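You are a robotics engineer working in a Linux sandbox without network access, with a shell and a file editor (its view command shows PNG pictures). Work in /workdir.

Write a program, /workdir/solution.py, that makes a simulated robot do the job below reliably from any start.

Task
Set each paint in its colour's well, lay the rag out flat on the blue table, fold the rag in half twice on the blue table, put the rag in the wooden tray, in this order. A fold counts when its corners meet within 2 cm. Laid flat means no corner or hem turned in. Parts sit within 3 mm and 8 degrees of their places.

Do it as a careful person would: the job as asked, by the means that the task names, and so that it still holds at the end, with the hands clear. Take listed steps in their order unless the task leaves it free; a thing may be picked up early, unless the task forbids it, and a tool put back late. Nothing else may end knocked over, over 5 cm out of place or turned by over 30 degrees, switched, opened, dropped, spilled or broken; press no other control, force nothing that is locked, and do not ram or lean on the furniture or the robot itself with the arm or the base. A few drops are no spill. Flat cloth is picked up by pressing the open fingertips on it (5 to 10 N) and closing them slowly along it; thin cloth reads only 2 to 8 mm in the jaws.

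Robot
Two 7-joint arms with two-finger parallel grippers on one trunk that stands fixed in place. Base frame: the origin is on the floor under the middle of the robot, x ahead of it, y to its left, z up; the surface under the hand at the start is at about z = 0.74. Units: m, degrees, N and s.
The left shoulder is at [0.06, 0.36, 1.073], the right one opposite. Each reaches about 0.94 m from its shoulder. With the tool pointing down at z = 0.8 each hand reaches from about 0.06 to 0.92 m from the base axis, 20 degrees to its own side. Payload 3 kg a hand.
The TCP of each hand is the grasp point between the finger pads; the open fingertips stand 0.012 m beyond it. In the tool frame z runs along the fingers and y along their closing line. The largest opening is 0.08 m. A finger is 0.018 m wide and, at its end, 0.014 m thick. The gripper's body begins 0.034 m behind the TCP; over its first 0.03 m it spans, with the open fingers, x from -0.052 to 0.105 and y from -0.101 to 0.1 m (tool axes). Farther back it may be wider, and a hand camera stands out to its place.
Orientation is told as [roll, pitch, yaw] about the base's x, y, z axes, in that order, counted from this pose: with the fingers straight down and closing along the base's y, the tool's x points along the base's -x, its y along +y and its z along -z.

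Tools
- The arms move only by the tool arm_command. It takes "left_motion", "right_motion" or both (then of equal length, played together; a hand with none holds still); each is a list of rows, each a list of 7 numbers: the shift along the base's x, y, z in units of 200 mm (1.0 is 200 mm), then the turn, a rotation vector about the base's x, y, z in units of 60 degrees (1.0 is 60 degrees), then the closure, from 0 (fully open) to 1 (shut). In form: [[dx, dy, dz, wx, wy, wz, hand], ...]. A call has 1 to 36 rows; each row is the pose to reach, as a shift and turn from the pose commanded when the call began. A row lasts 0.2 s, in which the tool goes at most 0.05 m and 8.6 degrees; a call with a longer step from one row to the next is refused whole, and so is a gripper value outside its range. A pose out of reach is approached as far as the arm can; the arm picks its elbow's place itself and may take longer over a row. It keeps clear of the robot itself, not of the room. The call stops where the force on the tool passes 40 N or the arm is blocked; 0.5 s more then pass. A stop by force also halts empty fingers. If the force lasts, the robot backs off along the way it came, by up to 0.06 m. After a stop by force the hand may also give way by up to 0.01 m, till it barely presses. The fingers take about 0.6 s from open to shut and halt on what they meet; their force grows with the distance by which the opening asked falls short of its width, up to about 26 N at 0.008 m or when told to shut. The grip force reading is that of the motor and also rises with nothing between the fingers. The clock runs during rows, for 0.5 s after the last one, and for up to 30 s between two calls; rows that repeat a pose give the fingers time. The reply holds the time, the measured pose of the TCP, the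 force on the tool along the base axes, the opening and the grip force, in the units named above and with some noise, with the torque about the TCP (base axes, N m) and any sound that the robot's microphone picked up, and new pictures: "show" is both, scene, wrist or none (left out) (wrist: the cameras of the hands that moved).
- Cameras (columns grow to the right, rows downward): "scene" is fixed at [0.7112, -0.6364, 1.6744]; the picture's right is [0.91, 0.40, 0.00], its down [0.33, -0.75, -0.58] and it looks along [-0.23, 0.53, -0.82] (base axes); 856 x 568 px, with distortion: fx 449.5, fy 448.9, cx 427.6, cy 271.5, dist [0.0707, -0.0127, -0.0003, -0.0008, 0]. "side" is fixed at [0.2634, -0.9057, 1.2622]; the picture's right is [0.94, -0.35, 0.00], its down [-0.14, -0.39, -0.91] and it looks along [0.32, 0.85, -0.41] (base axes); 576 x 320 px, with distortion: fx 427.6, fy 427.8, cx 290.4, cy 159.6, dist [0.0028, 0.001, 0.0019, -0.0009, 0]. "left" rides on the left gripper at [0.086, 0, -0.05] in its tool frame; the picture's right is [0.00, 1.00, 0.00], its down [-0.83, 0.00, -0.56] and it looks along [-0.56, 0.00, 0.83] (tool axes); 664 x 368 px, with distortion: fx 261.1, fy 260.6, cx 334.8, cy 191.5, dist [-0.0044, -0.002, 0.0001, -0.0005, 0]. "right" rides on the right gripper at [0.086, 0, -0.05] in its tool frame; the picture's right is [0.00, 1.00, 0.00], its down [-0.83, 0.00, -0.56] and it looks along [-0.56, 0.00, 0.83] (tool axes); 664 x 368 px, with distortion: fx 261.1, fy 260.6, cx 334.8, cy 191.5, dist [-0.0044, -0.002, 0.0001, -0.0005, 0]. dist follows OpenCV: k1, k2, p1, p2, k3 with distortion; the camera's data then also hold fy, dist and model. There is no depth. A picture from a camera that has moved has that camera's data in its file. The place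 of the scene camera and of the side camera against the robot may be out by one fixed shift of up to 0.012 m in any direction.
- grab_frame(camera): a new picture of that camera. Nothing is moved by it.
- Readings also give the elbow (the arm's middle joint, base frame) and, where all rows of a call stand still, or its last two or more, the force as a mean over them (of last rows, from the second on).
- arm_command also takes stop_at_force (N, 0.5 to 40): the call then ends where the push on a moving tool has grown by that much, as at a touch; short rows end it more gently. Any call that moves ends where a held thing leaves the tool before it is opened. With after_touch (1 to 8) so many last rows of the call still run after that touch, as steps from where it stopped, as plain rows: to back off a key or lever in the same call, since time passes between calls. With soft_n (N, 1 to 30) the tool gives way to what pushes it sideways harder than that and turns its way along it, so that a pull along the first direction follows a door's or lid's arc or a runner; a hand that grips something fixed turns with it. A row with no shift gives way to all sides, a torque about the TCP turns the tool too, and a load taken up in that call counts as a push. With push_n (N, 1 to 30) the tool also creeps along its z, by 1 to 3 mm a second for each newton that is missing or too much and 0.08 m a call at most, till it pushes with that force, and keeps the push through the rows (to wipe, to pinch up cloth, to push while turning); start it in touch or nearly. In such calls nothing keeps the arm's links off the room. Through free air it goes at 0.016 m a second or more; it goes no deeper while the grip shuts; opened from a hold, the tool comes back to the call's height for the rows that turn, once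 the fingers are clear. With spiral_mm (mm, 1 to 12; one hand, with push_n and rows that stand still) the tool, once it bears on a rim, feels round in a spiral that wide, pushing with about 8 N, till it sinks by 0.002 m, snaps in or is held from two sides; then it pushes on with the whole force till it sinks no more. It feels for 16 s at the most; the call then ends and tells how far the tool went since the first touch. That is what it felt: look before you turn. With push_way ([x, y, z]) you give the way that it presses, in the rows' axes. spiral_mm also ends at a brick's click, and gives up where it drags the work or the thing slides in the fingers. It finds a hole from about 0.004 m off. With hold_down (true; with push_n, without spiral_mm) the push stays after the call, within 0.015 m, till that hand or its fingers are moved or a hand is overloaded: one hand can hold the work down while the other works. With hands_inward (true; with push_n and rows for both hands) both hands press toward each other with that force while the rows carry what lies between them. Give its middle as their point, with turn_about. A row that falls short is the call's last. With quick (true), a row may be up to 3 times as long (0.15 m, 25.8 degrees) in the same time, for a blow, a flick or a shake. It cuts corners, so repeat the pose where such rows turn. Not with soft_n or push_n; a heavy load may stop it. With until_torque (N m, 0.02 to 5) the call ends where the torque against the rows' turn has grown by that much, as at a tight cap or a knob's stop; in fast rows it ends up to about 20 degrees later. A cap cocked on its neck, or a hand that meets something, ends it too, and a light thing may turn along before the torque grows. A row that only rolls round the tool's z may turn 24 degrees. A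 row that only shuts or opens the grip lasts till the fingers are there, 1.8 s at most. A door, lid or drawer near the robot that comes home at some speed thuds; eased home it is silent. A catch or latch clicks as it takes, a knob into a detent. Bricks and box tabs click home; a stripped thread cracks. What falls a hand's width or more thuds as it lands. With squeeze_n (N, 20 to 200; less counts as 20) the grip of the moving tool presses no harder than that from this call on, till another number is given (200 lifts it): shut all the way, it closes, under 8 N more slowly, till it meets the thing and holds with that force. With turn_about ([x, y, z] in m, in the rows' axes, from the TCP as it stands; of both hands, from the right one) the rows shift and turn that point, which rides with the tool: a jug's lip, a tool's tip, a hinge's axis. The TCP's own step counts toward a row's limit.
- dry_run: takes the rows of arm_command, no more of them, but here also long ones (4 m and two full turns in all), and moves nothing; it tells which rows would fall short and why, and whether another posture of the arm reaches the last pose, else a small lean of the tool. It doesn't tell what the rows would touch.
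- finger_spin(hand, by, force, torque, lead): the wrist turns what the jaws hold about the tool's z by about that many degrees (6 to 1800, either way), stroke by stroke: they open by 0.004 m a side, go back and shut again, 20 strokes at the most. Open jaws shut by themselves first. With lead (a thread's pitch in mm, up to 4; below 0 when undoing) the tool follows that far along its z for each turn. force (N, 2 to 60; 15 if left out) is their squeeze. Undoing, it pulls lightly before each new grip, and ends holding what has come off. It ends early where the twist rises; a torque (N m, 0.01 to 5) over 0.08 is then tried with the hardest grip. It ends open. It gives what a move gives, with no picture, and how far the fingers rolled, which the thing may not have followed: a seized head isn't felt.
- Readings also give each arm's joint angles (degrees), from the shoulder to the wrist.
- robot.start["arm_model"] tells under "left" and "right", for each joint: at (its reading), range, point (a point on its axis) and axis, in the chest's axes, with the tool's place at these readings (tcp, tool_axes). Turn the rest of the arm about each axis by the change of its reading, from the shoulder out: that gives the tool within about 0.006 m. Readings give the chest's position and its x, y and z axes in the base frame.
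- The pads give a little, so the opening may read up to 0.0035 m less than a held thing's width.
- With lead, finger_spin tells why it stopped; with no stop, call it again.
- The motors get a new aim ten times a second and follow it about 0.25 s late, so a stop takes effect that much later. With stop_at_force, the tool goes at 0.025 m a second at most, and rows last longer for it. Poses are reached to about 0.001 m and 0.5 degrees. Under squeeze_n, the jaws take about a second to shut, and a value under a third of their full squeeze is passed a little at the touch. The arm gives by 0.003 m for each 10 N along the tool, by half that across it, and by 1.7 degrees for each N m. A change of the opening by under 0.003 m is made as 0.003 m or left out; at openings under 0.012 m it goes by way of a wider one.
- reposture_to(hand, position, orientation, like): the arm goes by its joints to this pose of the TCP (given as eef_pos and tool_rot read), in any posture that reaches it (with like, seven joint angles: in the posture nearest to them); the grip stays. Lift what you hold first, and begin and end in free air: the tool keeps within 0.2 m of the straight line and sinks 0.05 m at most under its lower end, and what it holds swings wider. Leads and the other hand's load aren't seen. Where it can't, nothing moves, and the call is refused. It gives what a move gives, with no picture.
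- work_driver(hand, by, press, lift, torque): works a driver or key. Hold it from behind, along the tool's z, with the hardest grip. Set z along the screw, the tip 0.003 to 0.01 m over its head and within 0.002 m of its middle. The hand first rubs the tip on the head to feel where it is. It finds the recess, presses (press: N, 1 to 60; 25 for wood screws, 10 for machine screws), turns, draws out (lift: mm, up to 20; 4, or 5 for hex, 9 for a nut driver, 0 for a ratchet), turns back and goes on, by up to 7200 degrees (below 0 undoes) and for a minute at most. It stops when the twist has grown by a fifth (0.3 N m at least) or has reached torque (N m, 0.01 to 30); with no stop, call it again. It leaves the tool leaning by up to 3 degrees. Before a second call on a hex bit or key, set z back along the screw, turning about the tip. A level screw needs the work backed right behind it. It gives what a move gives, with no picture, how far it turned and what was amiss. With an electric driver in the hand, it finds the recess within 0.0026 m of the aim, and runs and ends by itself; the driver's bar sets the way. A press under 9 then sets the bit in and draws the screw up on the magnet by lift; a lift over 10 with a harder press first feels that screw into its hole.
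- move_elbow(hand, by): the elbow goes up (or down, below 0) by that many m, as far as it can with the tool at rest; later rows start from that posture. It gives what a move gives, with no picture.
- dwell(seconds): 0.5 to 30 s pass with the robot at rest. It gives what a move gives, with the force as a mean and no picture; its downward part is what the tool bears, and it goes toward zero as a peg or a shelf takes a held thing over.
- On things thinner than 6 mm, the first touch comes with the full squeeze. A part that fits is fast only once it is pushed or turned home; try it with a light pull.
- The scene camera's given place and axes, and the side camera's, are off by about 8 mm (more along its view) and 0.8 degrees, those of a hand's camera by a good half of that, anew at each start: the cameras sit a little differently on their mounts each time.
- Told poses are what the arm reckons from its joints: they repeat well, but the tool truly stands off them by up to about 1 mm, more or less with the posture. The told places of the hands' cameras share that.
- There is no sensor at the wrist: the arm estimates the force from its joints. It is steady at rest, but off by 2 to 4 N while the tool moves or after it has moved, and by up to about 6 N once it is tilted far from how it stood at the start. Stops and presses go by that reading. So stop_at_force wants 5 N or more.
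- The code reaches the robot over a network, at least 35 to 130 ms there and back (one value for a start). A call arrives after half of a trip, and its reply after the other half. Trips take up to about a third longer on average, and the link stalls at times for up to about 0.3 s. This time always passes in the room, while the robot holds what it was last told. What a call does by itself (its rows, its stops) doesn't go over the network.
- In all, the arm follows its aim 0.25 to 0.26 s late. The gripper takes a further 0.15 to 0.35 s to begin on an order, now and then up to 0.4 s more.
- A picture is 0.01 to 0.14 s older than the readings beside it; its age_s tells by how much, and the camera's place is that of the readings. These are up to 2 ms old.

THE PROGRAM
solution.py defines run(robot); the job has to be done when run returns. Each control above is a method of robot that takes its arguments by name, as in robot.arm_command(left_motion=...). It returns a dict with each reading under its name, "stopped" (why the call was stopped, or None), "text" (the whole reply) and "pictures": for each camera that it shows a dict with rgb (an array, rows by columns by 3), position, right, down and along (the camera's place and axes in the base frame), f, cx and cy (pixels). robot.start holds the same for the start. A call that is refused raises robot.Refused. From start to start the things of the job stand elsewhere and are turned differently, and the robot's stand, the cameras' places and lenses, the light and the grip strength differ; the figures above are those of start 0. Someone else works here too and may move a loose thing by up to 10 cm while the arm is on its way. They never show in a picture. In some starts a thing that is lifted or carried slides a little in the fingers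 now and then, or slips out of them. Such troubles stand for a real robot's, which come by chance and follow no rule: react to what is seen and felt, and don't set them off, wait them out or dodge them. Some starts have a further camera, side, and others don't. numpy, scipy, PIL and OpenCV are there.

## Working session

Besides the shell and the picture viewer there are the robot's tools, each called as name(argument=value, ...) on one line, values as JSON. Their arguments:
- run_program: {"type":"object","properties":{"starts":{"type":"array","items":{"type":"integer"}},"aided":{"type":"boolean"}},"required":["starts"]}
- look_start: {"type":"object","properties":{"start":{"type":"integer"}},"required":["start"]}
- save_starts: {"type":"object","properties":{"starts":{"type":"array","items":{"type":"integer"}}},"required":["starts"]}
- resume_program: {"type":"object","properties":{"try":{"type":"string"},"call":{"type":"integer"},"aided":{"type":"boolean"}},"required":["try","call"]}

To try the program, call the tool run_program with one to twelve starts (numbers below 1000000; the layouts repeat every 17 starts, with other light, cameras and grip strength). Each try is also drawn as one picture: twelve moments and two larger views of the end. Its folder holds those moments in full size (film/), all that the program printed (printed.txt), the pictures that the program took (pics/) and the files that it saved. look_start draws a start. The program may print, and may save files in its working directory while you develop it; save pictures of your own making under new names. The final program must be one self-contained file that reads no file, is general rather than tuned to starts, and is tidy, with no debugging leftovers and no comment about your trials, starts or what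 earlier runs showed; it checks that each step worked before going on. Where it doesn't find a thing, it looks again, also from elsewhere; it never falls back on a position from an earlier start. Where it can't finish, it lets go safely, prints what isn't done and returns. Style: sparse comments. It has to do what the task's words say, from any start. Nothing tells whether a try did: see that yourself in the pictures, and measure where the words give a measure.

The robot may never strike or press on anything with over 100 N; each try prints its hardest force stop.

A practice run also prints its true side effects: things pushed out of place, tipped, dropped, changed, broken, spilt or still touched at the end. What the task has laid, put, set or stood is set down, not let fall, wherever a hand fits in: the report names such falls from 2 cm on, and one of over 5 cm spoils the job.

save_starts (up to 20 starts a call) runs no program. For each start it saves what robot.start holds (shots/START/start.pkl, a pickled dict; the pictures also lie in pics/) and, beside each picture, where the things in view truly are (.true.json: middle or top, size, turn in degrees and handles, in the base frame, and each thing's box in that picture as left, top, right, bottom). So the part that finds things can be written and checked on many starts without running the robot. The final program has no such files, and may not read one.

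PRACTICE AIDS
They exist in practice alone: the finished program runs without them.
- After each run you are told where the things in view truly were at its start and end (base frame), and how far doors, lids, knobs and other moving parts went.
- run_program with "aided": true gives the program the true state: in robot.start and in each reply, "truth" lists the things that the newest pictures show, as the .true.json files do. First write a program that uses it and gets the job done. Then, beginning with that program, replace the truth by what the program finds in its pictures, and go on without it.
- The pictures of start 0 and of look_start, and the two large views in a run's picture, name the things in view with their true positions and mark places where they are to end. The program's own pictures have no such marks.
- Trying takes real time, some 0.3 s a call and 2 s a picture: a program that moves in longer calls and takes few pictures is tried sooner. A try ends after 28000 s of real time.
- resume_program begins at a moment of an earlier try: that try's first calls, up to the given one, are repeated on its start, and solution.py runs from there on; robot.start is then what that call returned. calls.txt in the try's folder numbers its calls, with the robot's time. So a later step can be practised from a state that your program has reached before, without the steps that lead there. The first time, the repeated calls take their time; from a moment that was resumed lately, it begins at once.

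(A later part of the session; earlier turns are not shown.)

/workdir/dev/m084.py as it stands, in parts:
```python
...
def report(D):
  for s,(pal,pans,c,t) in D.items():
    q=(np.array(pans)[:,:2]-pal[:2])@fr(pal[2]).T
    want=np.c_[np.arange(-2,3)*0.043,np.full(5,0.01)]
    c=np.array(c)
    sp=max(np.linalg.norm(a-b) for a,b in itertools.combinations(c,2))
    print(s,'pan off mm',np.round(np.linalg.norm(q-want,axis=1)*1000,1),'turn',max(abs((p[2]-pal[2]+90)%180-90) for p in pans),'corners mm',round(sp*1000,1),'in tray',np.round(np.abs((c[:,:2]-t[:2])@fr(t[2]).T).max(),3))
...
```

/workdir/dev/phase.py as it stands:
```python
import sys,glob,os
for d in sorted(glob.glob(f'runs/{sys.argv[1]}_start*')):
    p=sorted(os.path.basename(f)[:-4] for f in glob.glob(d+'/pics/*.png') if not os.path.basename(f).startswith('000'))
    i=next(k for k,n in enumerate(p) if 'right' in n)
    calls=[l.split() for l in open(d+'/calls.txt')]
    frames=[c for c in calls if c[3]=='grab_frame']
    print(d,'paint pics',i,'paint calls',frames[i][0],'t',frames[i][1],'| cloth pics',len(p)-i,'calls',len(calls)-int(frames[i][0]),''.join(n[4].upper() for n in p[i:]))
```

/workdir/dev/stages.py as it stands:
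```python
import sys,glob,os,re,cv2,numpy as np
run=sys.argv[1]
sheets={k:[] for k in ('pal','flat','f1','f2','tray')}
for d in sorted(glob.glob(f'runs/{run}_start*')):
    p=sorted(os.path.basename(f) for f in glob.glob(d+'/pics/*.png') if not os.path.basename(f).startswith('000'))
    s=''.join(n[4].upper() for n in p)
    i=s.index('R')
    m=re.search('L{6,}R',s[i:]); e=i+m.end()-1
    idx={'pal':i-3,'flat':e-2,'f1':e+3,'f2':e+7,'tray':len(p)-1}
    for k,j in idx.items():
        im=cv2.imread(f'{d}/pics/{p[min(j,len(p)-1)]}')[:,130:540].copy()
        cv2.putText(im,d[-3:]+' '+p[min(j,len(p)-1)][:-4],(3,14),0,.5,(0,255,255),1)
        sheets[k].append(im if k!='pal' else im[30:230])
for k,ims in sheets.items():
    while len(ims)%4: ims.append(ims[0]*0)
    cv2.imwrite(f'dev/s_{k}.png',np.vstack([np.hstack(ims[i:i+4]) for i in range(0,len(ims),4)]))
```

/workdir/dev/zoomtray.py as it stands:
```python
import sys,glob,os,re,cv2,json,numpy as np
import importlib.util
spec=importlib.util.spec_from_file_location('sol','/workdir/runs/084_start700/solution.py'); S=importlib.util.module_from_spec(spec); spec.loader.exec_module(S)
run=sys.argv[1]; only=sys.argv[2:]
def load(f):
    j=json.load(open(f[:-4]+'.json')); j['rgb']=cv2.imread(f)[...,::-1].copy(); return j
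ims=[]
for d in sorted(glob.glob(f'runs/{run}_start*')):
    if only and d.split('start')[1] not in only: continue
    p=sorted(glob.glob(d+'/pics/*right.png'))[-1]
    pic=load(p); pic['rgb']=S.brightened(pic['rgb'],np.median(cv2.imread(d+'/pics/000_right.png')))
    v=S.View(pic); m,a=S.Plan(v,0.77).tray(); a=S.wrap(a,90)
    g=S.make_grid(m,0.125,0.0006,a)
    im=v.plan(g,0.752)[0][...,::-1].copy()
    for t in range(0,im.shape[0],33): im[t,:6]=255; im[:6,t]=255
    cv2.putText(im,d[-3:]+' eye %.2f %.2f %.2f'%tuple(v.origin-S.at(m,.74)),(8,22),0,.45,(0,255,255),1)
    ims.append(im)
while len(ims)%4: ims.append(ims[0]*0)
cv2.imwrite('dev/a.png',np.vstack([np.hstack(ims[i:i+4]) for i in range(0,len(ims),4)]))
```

run_program(starts=[800,801,802,803,804,805,806,807,808,809,810,811])

```text
start 800: the program ran to its end; ended at 602 s after 324 calls; force stops 0; side effects: none; picture: runs/087_start800/film.png
truly, at the start (base frame, m): enamel palette middle [0.578, 0.441, 0.745], turned -78.0 degrees; paint pan middle [0.404, 0.49, 0.751], turned -69.0 degrees; paint pan middle [0.437, 0.404, 0.751], turned -64.0 degrees; paint pan middle [0.371, 0.577, 0.751], turned -74.0 degrees; paint pan middle [0.387, 0.534, 0.751], turned -64.0 degrees; paint pan middle [0.421, 0.447, 0.751], turned -74.0 degrees; rag middle [0.517, 0.194, 0.751], its own corners [[0.376, 0.294, 0.741], [0.38, 0.12, 0.744], [0.659, 0.072, 0.741], [0.654, 0.285, 0.741]], 57% lying open; blue table top [0.645, 0.19, 0.74], turned 90.0 degrees; cloth tray top [0.501, -0.035, 0.745], turned -96.0 degrees; grey paint tray middle [0.404, 0.49, 0.745], turned -69.0 degrees; wooden tray middle [0.501, -0.035, 0.755], turned -96.0 degrees
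truly, at the end (base frame, m): enamel palette middle [0.578, 0.44, 0.745], turned -78.0 degrees; paint pan middle [0.569, 0.525, 0.752], turned -78.0 degrees; paint pan middle [0.578, 0.484, 0.752], turned -78.0 degrees; paint pan middle [0.588, 0.442, 0.752], turned -78.0 degrees; paint pan middle [0.597, 0.399, 0.752], turned -78.0 degrees; paint pan middle [0.606, 0.358, 0.752], turned -78.0 degrees; rag middle [0.493, -0.038, 0.753], its own corners [[0.412, -0.114, 0.749], [0.426, -0.111, 0.751], [0.419, -0.108, 0.751], [0.414, -0.109, 0.746]], 26% lying open; blue table top [0.645, 0.19, 0.74], turned 90.0 degrees; cloth tray top [0.497, -0.032, 0.745], turned -96.0 degrees; grey paint tray middle [0.404, 0.49, 0.745], turned -69.0 degrees
Done

start 801: the program ran to its end; ended at 565 s after 315 calls; force stops 0; side effects: none; picture: runs/087_start801/film.png
truly, at the start (base frame, m): enamel palette middle [0.778, 0.439, 0.745], turned 165.0 degrees; paint pan middle [0.573, 0.366, 0.751], turned -85.0 degrees; paint pan middle [0.582, 0.273, 0.751], turned -80.0 degrees; paint pan middle [0.564, 0.458, 0.751], turned -90.0 degrees; paint pan middle [0.569, 0.412, 0.751], turned -80.0 degrees; paint pan middle [0.577, 0.32, 0.751], turned -90.0 degrees; rag middle [0.717, 0.095, 0.752], its own corners [[0.575, 0.195, 0.741], [0.58, 0.019, 0.744], [0.859, -0.027, 0.741], [0.854, 0.186, 0.741]], 57% lying open; blue table top [0.845, 0.09, 0.74], turned 90.0 degrees; cloth tray top [0.777, -0.135, 0.745], turned -116.0 degrees; grey paint tray middle [0.573, 0.366, 0.745], turned -85.0 degrees; wooden tray middle [0.777, -0.135, 0.755], turned -116.0 degrees
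truly, at the end (base frame, m): enamel palette middle [0.778, 0.439, 0.745], turned 165.0 degrees; paint pan middle [0.859, 0.407, 0.752], turned -15.0 degrees; paint pan middle [0.817, 0.418, 0.752], turned -15.0 degrees; paint pan middle [0.775, 0.429, 0.752], turned -15.0 degrees; paint pan middle [0.734, 0.441, 0.752], turned -15.0 degrees; paint pan middle [0.693, 0.452, 0.752], turned -15.0 degrees; rag middle [0.761, -0.14, 0.749], its own corners [[0.653, -0.178, 0.75], [0.657, -0.176, 0.751], [0.663, -0.167, 0.752], [0.662, -0.176, 0.746]], 27% lying open; blue table top [0.845, 0.09, 0.74], turned 90.0 degrees; cloth tray top [0.777, -0.138, 0.745], turned -115.0 degrees; grey paint tray middle [0.573, 0.366, 0.745], turned -85.0 degrees
Done

start 802: the program ran to its end; ended at 598 s after 315 calls; force stops 0; side effects: none; picture: runs/087_start802/film.png
truly, at the start (base frame, m): enamel palette middle [0.725, 0.496, 0.745], turned 147.0 degrees; paint pan middle [0.518, 0.484, 0.751], turned -90.0 degrees; paint pan middle [0.518, 0.391, 0.751], turned -85.0 degrees; paint pan middle [0.518, 0.577, 0.751], turned -95.0 degrees; paint pan middle [0.518, 0.531, 0.751], turned -85.0 degrees; paint pan middle [0.518, 0.438, 0.751], turned -95.0 degrees; rag middle [0.667, 0.194, 0.75], its own corners [[0.525, 0.294, 0.741], [0.529, 0.12, 0.744], [0.814, 0.073, 0.741], [0.804, 0.286, 0.741]], 59% lying open; blue table top [0.795, 0.19, 0.74], turned 90.0 degrees; cloth tray top [0.716, -0.063, 0.745], turned -87.0 degrees; wooden tray middle [0.716, -0.063, 0.755], turned -87.0 degrees; grey paint tray middle [0.518, 0.484, 0.745], turned -90.0 degrees
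truly, at the end (base frame, m): enamel palette middle [0.725, 0.496, 0.745], turned 147.0 degrees; paint pan middle [0.791, 0.441, 0.752], turned -33.0 degrees; paint pan middle [0.755, 0.465, 0.752], turned -33.0 degrees; paint pan middle [0.72, 0.488, 0.752], turned -33.0 degrees; paint pan middle [0.684, 0.511, 0.752], turned -32.0 degrees; paint pan middle [0.647, 0.535, 0.752], turned -33.0 degrees; rag middle [0.713, -0.082, 0.75], its own corners [[0.643, -0.167, 0.75], [0.642, -0.161, 0.75], [0.639, -0.159, 0.753], [0.643, -0.163, 0.746]], 26% lying open; blue table top [0.795, 0.19, 0.74], turned 90.0 degrees; cloth tray top [0.718, -0.07, 0.745], turned -87.0 degrees; grey paint tray middle [0.518, 0.484, 0.745], turned -90.0 degrees
Done

start 803: the program ran to its end; ended at 595 s after 328 calls; force stops 0; side effects: none; picture: runs/087_start803/film.png
truly, at the start (base frame, m): enamel palette middle [0.721, 0.623, 0.745], turned 96.0 degrees; paint pan middle [0.531, 0.595, 0.751], turned -88.0 degrees; paint pan middle [0.535, 0.502, 0.751], turned -83.0 degrees; paint pan middle [0.527, 0.688, 0.751], turned -93.0 degrees; paint pan middle [0.529, 0.641, 0.751], turned -83.0 degrees; paint pan middle [0.533, 0.549, 0.751], turned -93.0 degrees; rag middle [0.667, 0.294, 0.75], its own corners [[0.525, 0.394, 0.741], [0.529, 0.22, 0.744], [0.814, 0.173, 0.741], [0.804, 0.386, 0.741]], 59% lying open; blue table top [0.795, 0.29, 0.74], turned 90.0 degrees; cloth tray top [0.633, 0.043, 0.745], turned -120.0 degrees; wooden tray middle [0.633, 0.043, 0.755], turned -120.0 degrees; grey paint tray middle [0.531, 0.595, 0.745], turned -88.0 degrees
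truly, at the end (base frame, m): enamel palette middle [0.722, 0.624, 0.745], turned 96.0 degrees; paint pan middle [0.721, 0.538, 0.752], turned -84.0 degrees; paint pan middle [0.716, 0.581, 0.752], turned -84.0 degrees; paint pan middle [0.712, 0.623, 0.752], turned -85.0 degrees; paint pan middle [0.708, 0.666, 0.752], turned -85.0 degrees; paint pan middle [0.704, 0.708, 0.752], turned -84.0 degrees; rag middle [0.627, 0.037, 0.75], its own corners [[0.521, 0.006, 0.75], [0.522, 0.013, 0.751], [0.523, 0.016, 0.752], [0.523, 0.01, 0.746]], 27% lying open; blue table top [0.795, 0.29, 0.74], turned 90.0 degrees; cloth tray top [0.633, 0.044, 0.745], turned -120.0 degrees; grey paint tray middle [0.531, 0.595, 0.745], turned -88.0 degrees
Done

start 804: the program ran to its end; ended at 648 s after 323 calls; force stops 0; side effects: none; picture: runs/087_start804/film.png
truly, at the start (base frame, m): enamel palette middle [0.686, 0.438, 0.745], turned 100.0 degrees; paint pan middle [0.531, 0.524, 0.751], turned -98.0 degrees; paint pan middle [0.518, 0.432, 0.751], turned -93.0 degrees; paint pan middle [0.544, 0.616, 0.751], turned -103.0 degrees; paint pan middle [0.537, 0.57, 0.751], turned -93.0 degrees; paint pan middle [0.525, 0.478, 0.751], turned -103.0 degrees; rag middle [0.667, 0.194, 0.75], its own corners [[0.525, 0.294, 0.741], [0.529, 0.12, 0.744], [0.814, 0.073, 0.741], [0.804, 0.286, 0.741]], 59% lying open; blue table top [0.795, 0.19, 0.74], turned 90.0 degrees; cloth tray top [0.665, -0.062, 0.745], turned -94.0 degrees; wooden tray middle [0.665, -0.062, 0.755], turned -94.0 degrees; grey paint tray middle [0.531, 0.524, 0.745], turned -98.0 degrees
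truly, at the end (base frame, m): enamel palette middle [0.684, 0.439, 0.745], turned 100.0 degrees; paint pan middle [0.69, 0.352, 0.752], turned -80.0 degrees; paint pan middle [0.683, 0.394, 0.752], turned -80.0 degrees; paint pan middle [0.674, 0.437, 0.752], turned -79.0 degrees; paint pan middle [0.667, 0.479, 0.752], turned -79.0 degrees; paint pan middle [0.66, 0.521, 0.752], turned -80.0 degrees; rag middle [0.656, -0.057, 0.754], its own corners [[0.588, -0.135, 0.747], [0.591, -0.136, 0.751], [0.59, -0.132, 0.753], [0.59, -0.131, 0.746]], 25% lying open; blue table top [0.795, 0.19, 0.74], turned 90.0 degrees; cloth tray top [0.663, -0.058, 0.745], turned -94.0 degrees; grey paint tray middle [0.532, 0.524, 0.745], turned -98.0 degrees
Done

start 805: the program ran to its end; ended at 575 s after 337 calls; force stops 0; side effects: none; picture: runs/087_start805/film.png
truly, at the start (base frame, m): enamel palette middle [0.499, 0.372, 0.745], turned 59.0 degrees; paint pan middle [0.314, 0.455, 0.751], turned -86.0 degrees; paint pan middle [0.32, 0.362, 0.751], turned -81.0 degrees; paint pan middle [0.307, 0.548, 0.751], turned -91.0 degrees; paint pan middle [0.31, 0.501, 0.751], turned -81.0 degrees; paint pan middle [0.317, 0.409, 0.751], turned -91.0 degrees; rag middle [0.467, 0.144, 0.75], its own corners [[0.325, 0.244, 0.741], [0.329, 0.07, 0.744], [0.614, 0.023, 0.741], [0.604, 0.236, 0.741]], 59% lying open; blue table top [0.595, 0.14, 0.74], turned 90.0 degrees; cloth tray top [0.512, -0.154, 0.745], turned -74.0 degrees; wooden tray middle [0.512, -0.154, 0.755], turned -74.0 degrees
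truly, at the end (base frame, m): enamel palette middle [0.498, 0.372, 0.745], turned 59.0 degrees; paint pan middle [0.445, 0.303, 0.752], turned -121.0 degrees; paint pan middle [0.467, 0.34, 0.752], turned -121.0 degrees; paint pan middle [0.489, 0.377, 0.752], turned -122.0 degrees; paint pan middle [0.511, 0.414, 0.752], turned -121.0 degrees; paint pan middle [0.533, 0.451, 0.752], turned -121.0 degrees; rag middle [0.502, -0.164, 0.754], its own corners [[0.459, -0.263, 0.748], [0.463, -0.258, 0.749], [0.458, -0.255, 0.751], [0.459, -0.259, 0.746]], 26% lying open; blue table top [0.595, 0.14, 0.74], turned 90.0 degrees; cloth tray top [0.509, -0.153, 0.745], turned -74.0 degrees; grey paint tray middle [0.314, 0.455, 0.745], turned -86.0 degrees; wooden tray middle [0.509, -0.153, 0.755], turned -74.0 degrees
Done

start 806: the program ran to its end; ended at 578 s after 316 calls; force stops 0; side effects: none; picture: runs/087_start806/film.png
truly, at the start (base frame, m): enamel palette middle [0.63, 0.363, 0.745], turned -29.0 degrees; paint pan middle [0.429, 0.368, 0.751], turned -81.0 degrees; paint pan middle [0.444, 0.276, 0.751], turned -76.0 degrees; paint pan middle [0.414, 0.459, 0.751], turned -86.0 degrees; paint pan middle [0.421, 0.414, 0.751], turned -76.0 degrees; paint pan middle [0.437, 0.322, 0.751], turned -86.0 degrees; rag middle [0.567, 0.094, 0.751], its own corners [[0.426, 0.194, 0.741], [0.43, 0.02, 0.744], [0.714, -0.027, 0.741], [0.704, 0.186, 0.741]], 58% lying open; blue table top [0.695, 0.09, 0.74], turned 90.0 degrees; cloth tray top [0.587, -0.157, 0.745], turned -114.0 degrees; wooden tray middle [0.587, -0.157, 0.755], turned -114.0 degrees; grey paint tray middle [0.429, 0.368, 0.745], turned -81.0 degrees
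truly, at the end (base frame, m): enamel palette middle [0.63, 0.363, 0.745], turned -30.0 degrees; paint pan middle [0.56, 0.413, 0.752], turned -30.0 degrees; paint pan middle [0.598, 0.393, 0.752], turned -30.0 degrees; paint pan middle [0.636, 0.372, 0.752], turned -30.0 degrees; paint pan middle [0.672, 0.351, 0.752], turned -30.0 degrees; paint pan middle [0.71, 0.329, 0.752], turned -29.0 degrees; rag middle [0.576, -0.155, 0.75], its own corners [[0.471, -0.195, 0.748], [0.475, -0.188, 0.75], [0.477, -0.186, 0.752], [0.474, -0.189, 0.746]], 27% lying open; blue table top [0.695, 0.09, 0.74], turned 90.0 degrees; cloth tray top [0.586, -0.154, 0.745], turned -114.0 degrees; grey paint tray middle [0.429, 0.368, 0.745], turned -80.0 degrees; wooden tray middle [0.586, -0.154, 0.755], turned -114.0 degrees
Done

start 807: the program ran to its end; ended at 559 s after 311 calls; force stops 0; side effects: none; picture: runs/087_start807/film.png
truly, at the start (base frame, m): enamel palette middle [0.585, 0.395, 0.745], turned -96.0 degrees; paint pan middle [0.461, 0.417, 0.751], turned -96.0 degrees; paint pan middle [0.45, 0.324, 0.751], turned -91.0 degrees; paint pan middle [0.471, 0.509, 0.751], turned -101.0 degrees; paint pan middle [0.466, 0.463, 0.751], turned -91.0 degrees; paint pan middle [0.456, 0.37, 0.751], turned -101.0 degrees; rag middle [0.567, 0.145, 0.752], its own corners [[0.426, 0.244, 0.741], [0.43, 0.07, 0.744], [0.705, 0.035, 0.769], [0.703, 0.236, 0.741]], 55% lying open; blue table top [0.695, 0.14, 0.74], turned 90.0 degrees; cloth tray top [0.582, -0.078, 0.745], turned -81.0 degrees; wooden tray middle [0.582, -0.078, 0.755], turned -81.0 degrees; grey paint tray middle [0.461, 0.417, 0.745], turned -96.0 degrees
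truly, at the end (base frame, m): enamel palette middle [0.585, 0.395, 0.745], turned -96.0 degrees; paint pan middle [0.603, 0.479, 0.752], turned -97.0 degrees; paint pan middle [0.599, 0.436, 0.752], turned -96.0 degrees; paint pan middle [0.594, 0.394, 0.752], turned -96.0 degrees; paint pan middle [0.59, 0.351, 0.752], turned -96.0 degrees; paint pan middle [0.585, 0.308, 0.752], turned -96.0 degrees; rag middle [0.576, -0.083, 0.752], its own corners [[0.519, -0.176, 0.748], [0.52, -0.172, 0.75], [0.52, -0.167, 0.751], [0.522, -0.171, 0.746]], 26% lying open; blue table top [0.695, 0.14, 0.74], turned 90.0 degrees; cloth tray top [0.585, -0.078, 0.745], turned -81.0 degrees; grey paint tray middle [0.461, 0.417, 0.745], turned -96.0 degrees; wooden tray middle [0.585, -0.078, 0.755], turned -81.0 degrees
Done

start 808: the program ran to its end; ended at 573 s after 320 calls; force stops 0; side effects: none; picture: runs/087_start808/film.png
truly, at the start (base frame, m): enamel palette middle [0.653, 0.397, 0.745], turned -96.0 degrees; paint pan middle [0.494, 0.487, 0.751], turned -103.0 degrees; paint pan middle [0.473, 0.396, 0.751], turned -98.0 degrees; paint pan middle [0.516, 0.577, 0.751], turned -108.0 degrees; paint pan middle [0.505, 0.532, 0.751], turned -98.0 degrees; paint pan middle [0.484, 0.441, 0.751], turned -108.0 degrees; rag middle [0.617, 0.144, 0.75], its own corners [[0.476, 0.244, 0.741], [0.479, 0.07, 0.744], [0.764, 0.023, 0.741], [0.754, 0.235, 0.741]], 59% lying open; blue table top [0.745, 0.14, 0.74], turned 90.0 degrees; cloth tray top [0.62, -0.118, 0.745], turned -122.0 degrees; grey paint tray middle [0.494, 0.487, 0.745], turned -103.0 degrees; wooden tray middle [0.62, -0.118, 0.755], turned -122.0 degrees
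truly, at the end (base frame, m): enamel palette middle [0.652, 0.398, 0.745], turned -96.0 degrees; paint pan middle [0.67, 0.483, 0.752], turned -96.0 degrees; paint pan middle [0.666, 0.44, 0.752], turned -96.0 degrees; paint pan middle [0.662, 0.397, 0.752], turned -95.0 degrees; paint pan middle [0.657, 0.354, 0.752], turned -95.0 degrees; paint pan middle [0.653, 0.312, 0.752], turned -96.0 degrees; rag middle [0.611, -0.122, 0.751], its own corners [[0.506, -0.156, 0.748], [0.51, -0.15, 0.75], [0.512, -0.148, 0.751], [0.509, -0.15, 0.746]], 26% lying open; blue table top [0.745, 0.14, 0.74], turned 90.0 degrees; cloth tray top [0.621, -0.121, 0.745], turned -122.0 degrees; grey paint tray middle [0.494, 0.486, 0.745], turned -103.0 degrees; wooden tray middle [0.621, -0.121, 0.755], turned -122.0 degrees
Done

start 809: the program ran to its end; ended at 557 s after 313 calls; force stops 0; side effects: none; picture: runs/087_start809/film.png
truly, at the start (base frame, m): enamel palette middle [0.577, 0.557, 0.745], turned 84.0 degrees; paint pan middle [0.419, 0.531, 0.751], turned -83.0 degrees; paint pan middle [0.43, 0.439, 0.751], turned -78.0 degrees; paint pan middle [0.408, 0.624, 0.751], turned -88.0 degrees; paint pan middle [0.414, 0.578, 0.751], turned -78.0 degrees; paint pan middle [0.425, 0.485, 0.751], turned -88.0 degrees; rag middle [0.567, 0.244, 0.75], its own corners [[0.425, 0.344, 0.741], [0.429, 0.17, 0.744], [0.714, 0.123, 0.741], [0.704, 0.336, 0.741]], 59% lying open; blue table top [0.695, 0.24, 0.74], turned 90.0 degrees; cloth tray top [0.636, -0.047, 0.745], turned -86.0 degrees; grey paint tray middle [0.419, 0.531, 0.745], turned -83.0 degrees; wooden tray middle [0.636, -0.047, 0.755], turned -86.0 degrees
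truly, at the end (base frame, m): enamel palette middle [0.577, 0.558, 0.745], turned 84.0 degrees; paint pan middle [0.559, 0.474, 0.752], turned -96.0 degrees; paint pan middle [0.563, 0.516, 0.752], turned -96.0 degrees; paint pan middle [0.568, 0.559, 0.752], turned -96.0 degrees; paint pan middle [0.571, 0.601, 0.752], turned -96.0 degrees; paint pan middle [0.576, 0.644, 0.752], turned -96.0 degrees; rag middle [0.625, -0.046, 0.75], its own corners [[0.558, -0.137, 0.748], [0.554, -0.131, 0.751], [0.556, -0.123, 0.752], [0.559, -0.129, 0.746]], 27% lying open; blue table top [0.695, 0.24, 0.74], turned 90.0 degrees; cloth tray top [0.631, -0.041, 0.745], turned -85.0 degrees; grey paint tray middle [0.419, 0.531, 0.745], turned -83.0 degrees
Done

start 810: the program ran to its end; ended at 591 s after 315 calls; force stops 0; side effects: none; picture: runs/087_start810/film.png
truly, at the start (base frame, m): enamel palette middle [0.632, 0.472, 0.745], turned -14.0 degrees; paint pan middle [0.429, 0.47, 0.751], turned -98.0 degrees; paint pan middle [0.417, 0.378, 0.751], turned -93.0 degrees; paint pan middle [0.442, 0.562, 0.751], turned -103.0 degrees; paint pan middle [0.436, 0.516, 0.751], turned -93.0 degrees; paint pan middle [0.423, 0.424, 0.751], turned -103.0 degrees; rag middle [0.567, 0.144, 0.75], its own corners [[0.426, 0.244, 0.741], [0.429, 0.07, 0.744], [0.714, 0.023, 0.741], [0.704, 0.235, 0.741]], 59% lying open; blue table top [0.695, 0.14, 0.74], turned 90.0 degrees; cloth tray top [0.485, -0.171, 0.745], turned -91.0 degrees; wooden tray middle [0.485, -0.171, 0.755], turned -91.0 degrees; grey paint tray middle [0.429, 0.47, 0.745], turned -98.0 degrees
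truly, at the end (base frame, m): enamel palette middle [0.632, 0.471, 0.745], turned -14.0 degrees; paint pan middle [0.551, 0.501, 0.752], turned -14.0 degrees; paint pan middle [0.593, 0.491, 0.752], turned -14.0 degrees; paint pan middle [0.634, 0.481, 0.752], turned -13.0 degrees; paint pan middle [0.676, 0.471, 0.752], turned -13.0 degrees; paint pan middle [0.719, 0.461, 0.752], turned -14.0 degrees; rag middle [0.478, -0.177, 0.752], its own corners [[0.407, -0.261, 0.748], [0.412, -0.256, 0.749], [0.412, -0.253, 0.751], [0.408, -0.255, 0.746]], 26% lying open; blue table top [0.695, 0.14, 0.74], turned 90.0 degrees; cloth tray top [0.486, -0.172, 0.745], turned -90.0 degrees; grey paint tray middle [0.43, 0.47, 0.745], turned -98.0 degrees; wooden tray middle [0.486, -0.172, 0.755], turned -90.0 degrees
Done

start 811: the program ran to its end; ended at 562 s after 313 calls; force stops 0; side effects: none; picture: runs/087_start811/film.png
truly, at the start (base frame, m): enamel palette middle [0.667, 0.545, 0.745], turned -101.0 degrees; paint pan middle [0.533, 0.552, 0.751], turned -87.0 degrees; paint pan middle [0.538, 0.459, 0.751], turned -82.0 degrees; paint pan middle [0.528, 0.645, 0.751], turned -92.0 degrees; paint pan middle [0.53, 0.598, 0.751], turned -82.0 degrees; paint pan middle [0.535, 0.505, 0.751], turned -92.0 degrees; rag middle [0.667, 0.244, 0.75], its own corners [[0.525, 0.344, 0.741], [0.529, 0.17, 0.744], [0.814, 0.123, 0.741], [0.804, 0.336, 0.741]], 59% lying open; blue table top [0.795, 0.24, 0.74], turned 90.0 degrees; cloth tray top [0.75, -0.062, 0.745], turned -97.0 degrees; wooden tray middle [0.75, -0.062, 0.755], turned -97.0 degrees; grey paint tray middle [0.533, 0.552, 0.745], turned -87.0 degrees
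truly, at the end (base frame, m): enamel palette middle [0.667, 0.545, 0.745], turned -101.0 degrees; paint pan middle [0.694, 0.627, 0.752], turned -102.0 degrees; paint pan middle [0.686, 0.585, 0.752], turned -101.0 degrees; paint pan middle [0.677, 0.544, 0.752], turned -101.0 degrees; paint pan middle [0.669, 0.502, 0.752], turned -101.0 degrees; paint pan middle [0.66, 0.459, 0.752], turned -101.0 degrees; rag middle [0.743, -0.075, 0.75], its own corners [[0.654, -0.144, 0.749], [0.659, -0.136, 0.751], [0.655, -0.133, 0.753], [0.655, -0.14, 0.746]], 26% lying open; blue table top [0.795, 0.24, 0.74], turned 90.0 degrees; cloth tray top [0.749, -0.066, 0.745], turned -97.0 degrees; grey paint tray middle [0.533, 0.552, 0.745], turned -87.0 degrees
Done
```

```bash
cd /workdir && cat dev/m084.py | cut -c1-220; cat dev/zoomf2.py; python dev/phase.py 087; python dev/stages.py 087
```

```text
import numpy as np, itertools
D={
700:((0.725,0.494,148),[(0.793,0.44,-32),(0.756,0.464,-32),(0.72,0.486,-32),(0.683,0.509,-31),(0.647,0.532,-32)],[[0.641,-0.168,0.749],[0.635,-0.157,0.751],[0.632,-0.154,0.753],[0.639,-0.163,0.746]],(0.715,-0.066,-88)),
701:((0.722,0.624,96),[(0.722,0.537,-84),(0.717,0.58,-84),(0.712,0.623,-83),(0.708,0.666,-84),(0.704,0.708,-84)],[[0.517,0.006,0.748],[0.516,0.015,0.749],[0.514,0.016,0.752],[0.518,0.014,0.746]],(0.631,0.044,-120)),
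702:((0.686,0.438,100),[(0.691,0.351,-80),(0.683,0.393,-80),(0.676,0.436,-79),(0.668,0.478,-79),(0.661,0.521,-80)],[[0.575,-0.149,0.752],[0.576,-0.142,0.752],[0.572,-0.139,0.755],[0.571,-0.146,0.746]],(0.663,-0.063,-93))
703:((0.498,0.37,58),[(0.444,0.302,-122),(0.467,0.339,-122),(0.489,0.376,-121),(0.512,0.412,-121),(0.535,0.449,-122)],[[0.456,-0.26,0.747],[0.452,-0.255,0.751],[0.451,-0.252,0.753],[0.451,-0.257,0.746]],(0.512,-0.153,-74
704:((0.629,0.363,-29),[(0.559,0.415,-29),(0.596,0.393,-30),(0.634,0.373,-29),(0.672,0.351,-30),(0.709,0.33,-29)],[[0.475,-0.192,0.75],[0.481,-0.201,0.751],[0.486,-0.197,0.752],[0.479,-0.189,0.746]],(0.589,-0.155,-114)),
705:((0.585,0.394,-96),[(0.605,0.478,-96),(0.6,0.435,-96),(0.595,0.393,-96),(0.59,0.35,-96),(0.585,0.308,-97)],[[0.517,-0.178,0.75],[0.517,-0.17,0.753],[0.515,-0.167,0.755],[0.517,-0.174,0.746]],(0.579,-0.08,-80)),
706:((0.654,0.395,-97),[(0.674,0.48,-96),(0.669,0.437,-96),(0.664,0.394,-97),(0.659,0.352,-97),(0.654,0.309,-96)],[[0.514,-0.146,0.748],[0.516,-0.15,0.75],[0.52,-0.146,0.752],[0.519,-0.145,0.746]],(0.623,-0.118,-122)),
707:((0.575,0.558,84),[(0.556,0.474,-96),(0.56,0.516,-96),(0.565,0.559,-96),(0.569,0.602,-96),(0.575,0.644,-96)],[[0.556,-0.136,0.751],[0.556,-0.126,0.753],[0.556,-0.124,0.754],[0.557,-0.131,0.746]],(0.634,-0.045,-86)),
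708:((0.631,0.473,-13),[(0.55,0.501,-13),(0.592,0.492,-13),(0.633,0.483,-12),(0.675,0.473,-13),(0.718,0.464,-13)],[[0.394,-0.262,0.749],[0.399,-0.261,0.75],[0.397,-0.258,0.752],[0.395,-0.258,0.746]],(0.48,-0.174,-91)),
709:((0.667,0.545,-101),[(0.694,0.627,-101),(0.686,0.585,-101),(0.677,0.542,-102),(0.669,0.5,-101),(0.66,0.458,-102)],[[0.658,-0.142,0.747],[0.652,-0.134,0.752],[0.653,-0.133,0.754],[0.653,-0.134,0.746]],(0.746,-0.058,-9
710:((0.621,0.31,88),[(0.607,0.225,-92),(0.609,0.267,-92),(0.61,0.31,-92),(0.612,0.353,-93),(0.614,0.396,-92)],[[0.538,-0.257,0.749],[0.552,-0.262,0.751],[0.55,-0.257,0.752],[0.54,-0.252,0.746]],(0.639,-0.183,-96)),
711:((0.63,0.506,105),[(0.642,0.42,-75),(0.631,0.462,-75),(0.62,0.503,-75),(0.609,0.545,-75),(0.599,0.586,-75)],[[0.456,-0.072,0.75],[0.466,-0.073,0.751],[0.462,-0.07,0.752],[0.455,-0.068,0.746]],(0.541,0.015,-88)),
}
def fr(a):
    a=np.radians(a); return np.array([[np.cos(a),np.sin(a)],[-np.sin(a),np.cos(a)]])
def report(D):
  for s,(pal,pans,c,t) in D.items():
    q=(np.array(pans)[:,:2]-pal[:2])@fr(pal[2]).T
    want=np.c_[np.arange(-2,3)*0.043,np.full(5,0.01)]
    c=np.array(c)
    sp=max(np.linalg.norm(a-b) for a,b in itertools.combinations(c,2))
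    print(s,'pan off mm',np.round(np.linalg.norm(q-want,axis=1)*1000,1),'turn',max(abs((p[2]-pal[2]+90)%180-90) for p in pans),'corners mm',round(sp*1000,1),'in tray',np.round(np.abs((c[:,:2]-t[:2])@fr(t[2]).T).max(),3))
if __name__=='__main__': report(D)
import sys,glob,os,re,cv2,json,numpy as np
sys.path.insert(0,'/workdir')
import importlib.util
spec=importlib.util.spec_from_file_location('sol','/workdir/solution.py'); S=importlib.util.module_from_spec(spec); spec.loader.exec_module(S)
run=sys.argv[1]; only=sys.argv[2:]
def load(f):
    j=json.load(open(f[:-4]+'.json')); j['rgb']=cv2.imread(f)[...,::-1].copy(); return j
ims=[]
for d in sorted(glob.glob(f'runs/{run}_start*')):
    if only and d.split('start')[1] not in only: continue
    p=sorted(os.path.basename(f) for f in glob.glob(d+'/pics/*.png') if not os.path.basename(f).startswith('000'))
    s=''.join(n[4].upper() for n in p); i=s.index('R')
    m=re.search('L{6,}R',s[i:]); e=i+m.end()-1
    row=[]
    for k in (7,):
        pic=load(f'{d}/pics/{p[e+k]}')
        v=S.View(pic); pl=S.Plan(v,0.742); o=pl.outline(pl.rag())
        g=S.make_grid(o.middle,0.125,0.0006)
        im=v.plan(g,0.745)[0][...,::-1].copy()
        for t in range(0,im.shape[0],33): im[t,:6]=255; im[:6,t]=255
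        cv2.putText(im,d[-3:]+' '+p[e+k][:-4]+' eye %.2f %.2f %.2f'%tuple(v.origin-S.at(o.middle,.74)),(8,22),0,.45,(0,255,255),1)
        row.append(im)
    ims+=row
while len(ims)%4: ims.append(ims[0]*0)
cv2.imwrite('dev/a.png',np.vstack([np.hstack(ims[i:i+4]) for i in range(0,len(ims),4)]))
runs/087_start800 paint pics 28 paint calls 102 t 156.7 | cloth pics 30 calls 222 RRRLLRRLLLLLLLLRLRLLLLRLLRLRRR
runs/087_start801 paint pics 29 paint calls 103 t 140.1 | cloth pics 30 calls 212 RRRLLRRLLLLLLLLRLRLLLLRLLRLRRR
runs/087_start802 paint pics 28 paint calls 104 t 176.4 | cloth pics 30 calls 211 RRRLLRRLLLLLLLLRLRLLLLRLLRLRRR
runs/087_start803 paint pics 34 paint calls 116 t 168.9 | cloth pics 31 calls 212 RRRLLRRLLLLLLLLLRLRLLLLRLLRLRRR
runs/087_start804 paint pics 28 paint calls 109 t 222.7 | cloth pics 31 calls 214 RRRLLRRLLLLLLLLLRLRLLLLRLLRLRRR
runs/087_start805 paint pics 28 paint calls 104 t 150.3 | cloth pics 32 calls 233 RRRLLRRLLLLLLLLLRLRLLLLRLRRRRRRR
runs/087_start806 paint pics 28 paint calls 104 t 159.7 | cloth pics 29 calls 212 RRLLRRLLLLLLLLRLRLLLLRLLRLRRR
runs/087_start807 paint pics 28 paint calls 100 t 141.8 | cloth pics 29 calls 211 RRLLRRLLLLLLLLRLRLLLLRLLRLRRR
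runs/087_start808 paint pics 32 paint calls 110 t 158.3 | cloth pics 29 calls 210 RRLLRRLLLLLLLLRLRLLLLRLLRLRRR
runs/087_start809 paint pics 28 paint calls 103 t 145.5 | cloth pics 29 calls 210 RRLLRRLLLLLLLLRLRLLLLRLLRLRRR
runs/087_start810 paint pics 28 paint calls 102 t 162.2 | cloth pics 30 calls 213 RRRLLRRLLLLLLLLRLRLLLLRLLRLRRR
runs/087_start811 paint pics 28 paint calls 102 t 143.4 | cloth pics 31 calls 211 RRRLLRRLLLLLLLLLRLRLLLLRLLRLRRR
```

```bash
cd /workdir && cat > dev/m087.py <<'E'
from m084 import report
D={
800:((0.578,0.44,-78),[(0.569,0.525,-78),(0.578,0.484,-78),(0.588,0.442,-78),(0.597,0.399,-78),(0.606,0.358,-78)],[[0.412,-0.114,0.749],[0.426,-0.111,0.751],[0.419,-0.108,0.751],[0.414,-0.109,0.746]],(0.497,-0.032,-96)),
801:((0.778,0.439,165),[(0.859,0.407,-15),(0.817,0.418,-15),(0.775,0.429,-15),(0.734,0.441,-15),(0.693,0.452,-15)],[[0.653,-0.178,0.75],[0.657,-0.176,0.751],[0.663,-0.167,0.752],[0.662,-0.176,0.746]],(0.777,-0.138,-115)),
802:((0.725,0.496,147),[(0.791,0.441,-33),(0.755,0.465,-33),(0.72,0.488,-33),(0.684,0.511,-32),(0.647,0.535,-33)],[[0.643,-0.167,0.75],[0.642,-0.161,0.75],[0.639,-0.159,0.753],[0.643,-0.163,0.746]],(0.718,-0.07,-87)),
803:((0.722,0.624,96),[(0.721,0.538,-84),(0.716,0.581,-84),(0.712,0.623,-85),(0.708,0.666,-85),(0.704,0.708,-84)],[[0.521,0.006,0.75],[0.522,0.013,0.751],[0.523,0.016,0.752],[0.523,0.01,0.746]],(0.633,0.044,-120)),
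804:((0.684,0.439,100),[(0.69,0.352,-80),(0.683,0.394,-80),(0.674,0.437,-79),(0.667,0.479,-79),(0.66,0.521,-80)],[[0.588,-0.135,0.747],[0.591,-0.136,0.751],[0.59,-0.132,0.753],[0.59,-0.131,0.746]],(0.663,-0.058,-94)),
805:((0.498,0.372,59),[(0.445,0.303,-121),(0.467,0.34,-121),(0.489,0.377,-122),(0.511,0.414,-121),(0.533,0.451,-121)],[[0.459,-0.263,0.748],[0.463,-0.258,0.749],[0.458,-0.255,0.751],[0.459,-0.259,0.746]],(0.509,-0.153,-74)),
806:((0.63,0.363,-30),[(0.56,0.413,-30),(0.598,0.393,-30),(0.636,0.372,-30),(0.672,0.351,-30),(0.71,0.329,-29)],[[0.471,-0.195,0.748],[0.475,-0.188,0.75],[0.477,-0.186,0.752],[0.474,-0.189,0.746]],(0.586,-0.154,-114)),
807:((0.585,0.395,-96),[(0.603,0.479,-97),(0.599,0.436,-96),(0.594,0.394,-96),(0.59,0.351,-96),(0.585,0.308,-96)],[[0.519,-0.176,0.748],[0.52,-0.172,0.75],[0.52,-0.167,0.751],[0.522,-0.171,0.746]],(0.585,-0.078,-81)),
808:((0.652,0.398,-96),[(0.67,0.483,-96),(0.666,0.44,-96),(0.662,0.397,-95),(0.657,0.354,-95),(0.653,0.312,-96)],[[0.506,-0.156,0.748],[0.51,-0.15,0.75],[0.512,-0.148,0.751],[0.509,-0.15,0.746]],(0.621,-0.121,-122)),
809:((0.577,0.558,84),[(0.559,0.474,-96),(0.563,0.516,-96),(0.568,0.559,-96),(0.571,0.601,-96),(0.576,0.644,-96)],[[0.558,-0.137,0.748],[0.554,-0.131,0.751],[0.556,-0.123,0.752],[0.559,-0.129,0.746]],(0.631,-0.041,-85)),
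810:((0.632,0.471,-14),[(0.551,0.501,-14),(0.593,0.491,-14),(0.634,0.481,-13),(0.676,0.471,-13),(0.719,0.461,-14)],[[0.407,-0.261,0.748],[0.412,-0.256,0.749],[0.412,-0.253,0.751],[0.408,-0.255,0.746]],(0.486,-0.172,-90)),
811:((0.667,0.545,-101),[(0.694,0.627,-102),(0.686,0.585,-101),(0.677,0.544,-101),(0.669,0.502,-101),(0.66,0.459,-101)],[[0.654,-0.144,0.749],[0.659,-0.136,0.751],[0.655,-0.133,0.753],[0.655,-0.14,0.746]],(0.749,-0.066,-97)),
}
report(D)
E
cd dev; python m087.py; cat stages.py
```

```text
800 pan off mm [1.5 0.9 0.2 1.1 0.3] turn 0 corners mm 14.5 in tray 0.09
801 pan off mm [0.5 0.2 0.5 0.5 0.8] turn 0 corners mm 15.0 in tray 0.095
802 pan off mm [0.7 1.  0.6 0.5 0.7] turn 1 corners mm 9.4 in tray 0.093
803 pan off mm [0.6 1.  0.1 0.5 1.1] turn 1 corners mm 10.4 in tray 0.089
804 pan off mm [1.1 1.7 0.3 0.7 1.2] turn 1 corners mm 7.1 in tray 0.083
805 pan off mm [0.5 0.4 0.5 0.6 0.7] turn 1 corners mm 8.6 in tray 0.092
806 pan off mm [1.7 0.3 1.1 0.9 0.6] turn 1 corners mm 11.5 in tray 0.088
807 pan off mm [1.1 0.8 0.9 0.5 1. ] turn 1 corners mm 9.5 in tray 0.086
808 pan off mm [1.1 0.5 0.1 0.5 0.6] turn 1 corners mm 10.4 in tray 0.091
809 pan off mm [1.1 0.5 0.9 1.  0.6] turn 0 corners mm 14.7 in tray 0.089
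810 pan off mm [0.5 0.3 0.5 0.7 1.6] turn 1 corners mm 9.9 in tray 0.089
811 pan off mm [0.9 1.  0.9 1.2 0.5] turn 1 corners mm 11.7 in tray 0.089
import sys,glob,os,re,cv2,numpy as np
run=sys.argv[1]
sheets={k:[] for k in ('pal','flat','f1','f2','tray')}
for d in sorted(glob.glob(f'runs/{run}_start*')):
    p=sorted(os.path.basename(f) for f in glob.glob(d+'/pics/*.png') if not os.path.basename(f).startswith('000'))
    s=''.join(n[4].upper() for n in p)
    i=s.index('R')
    m=re.search('L{6,}R',s[i:]); e=i+m.end()-1
    idx={'pal':i-3,'flat':e-2,'f1':e+3,'f2':e+7,'tray':len(p)-1}
    for k,j in idx.items():
        im=cv2.imread(f'{d}/pics/{p[min(j,len(p)-1)]}')[:,130:540].copy()
        cv2.putText(im,d[-3:]+' '+p[min(j,len(p)-1)][:-4],(3,14),0,.5,(0,255,255),1)
        sheets[k].append(im if k!='pal' else im[30:230])
for k,ims in sheets.items():
    while len(ims)%4: ims.append(ims[0]*0)
    cv2.imwrite(f'dev/s_{k}.png',np.vstack([np.hstack(ims[i:i+4]) for i in range(0,len(ims),4)]))
```

View /workdir/dev/s_pal.png

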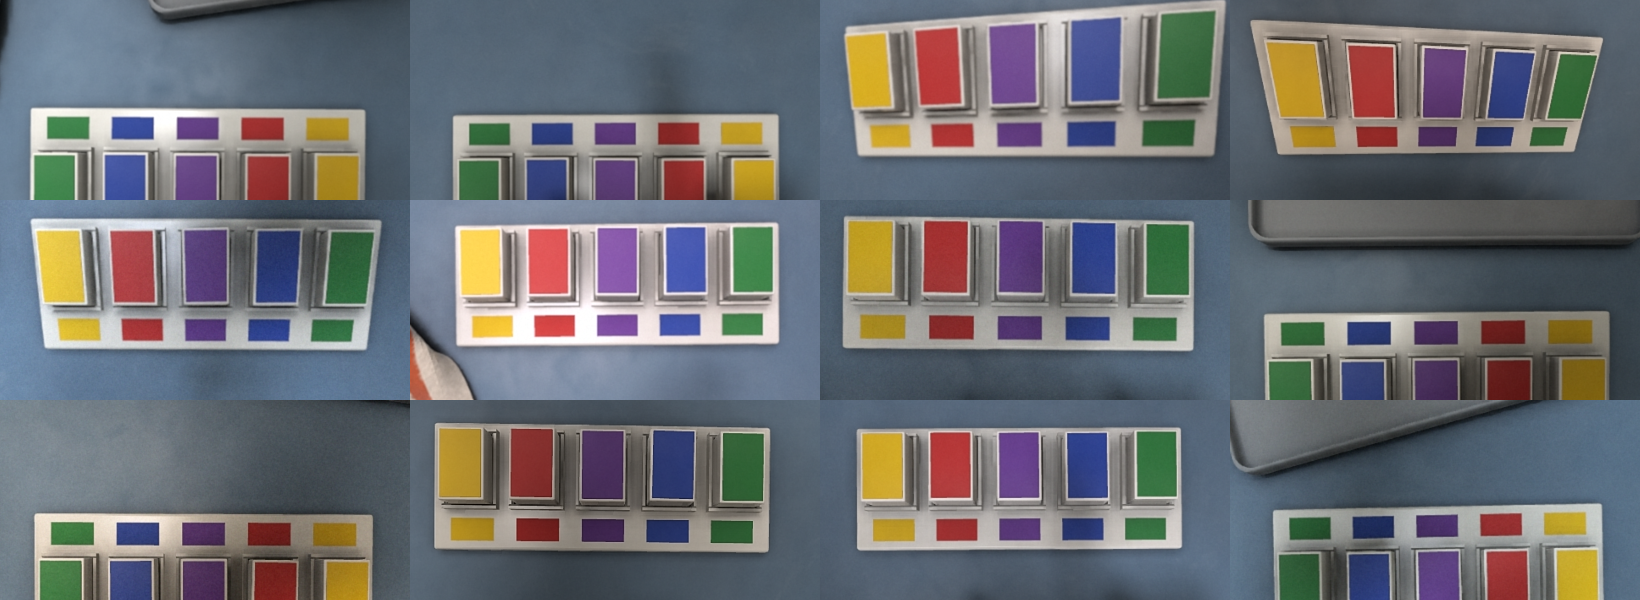

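View /workdir/dev/s_flat.png

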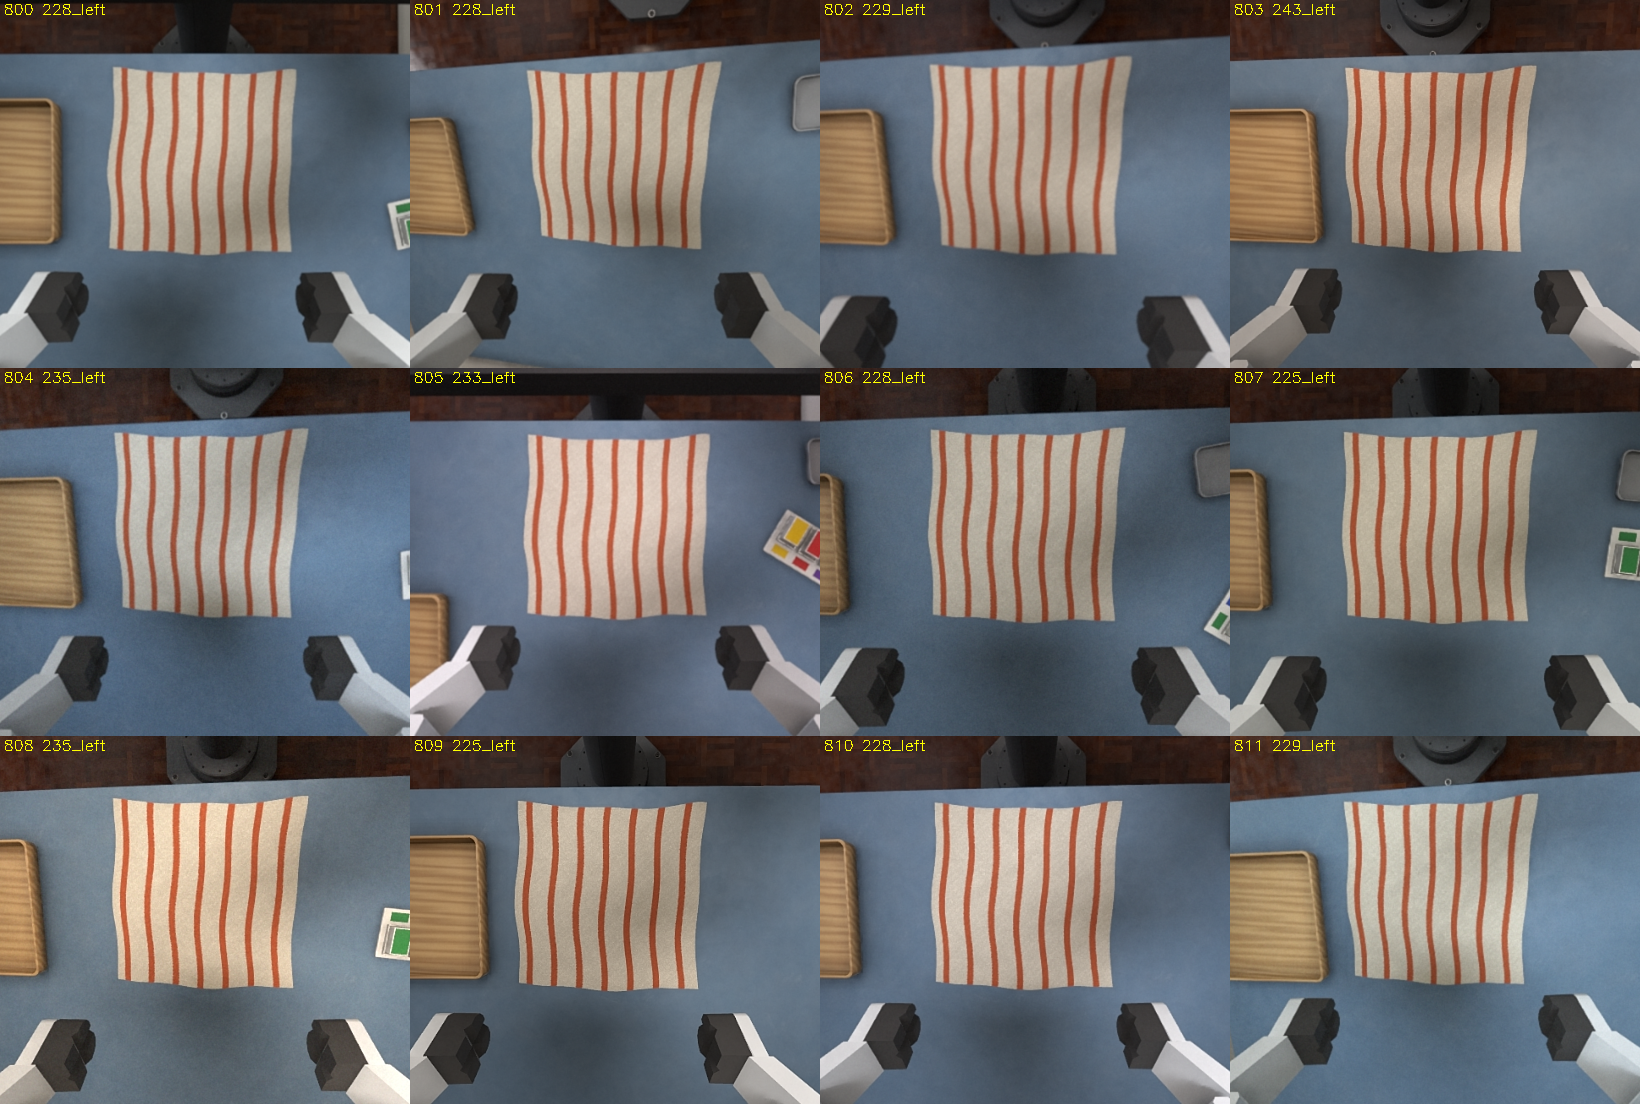

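```bash
cd /workdir && sed -i "s/'f2':e+7/'f2':e+8/" dev/stages.py && sed -i "s/for k in (7,)/for k in (8,)/" dev/zoomf2.py && python dev/stages.py 087 && python dev/zoomf2.py 087 && cp dev/a.png dev/a_f2.png && python dev/zoomtray.py 087 && cp dev/a.png dev/a_t.png
```

```text
(no output)
```

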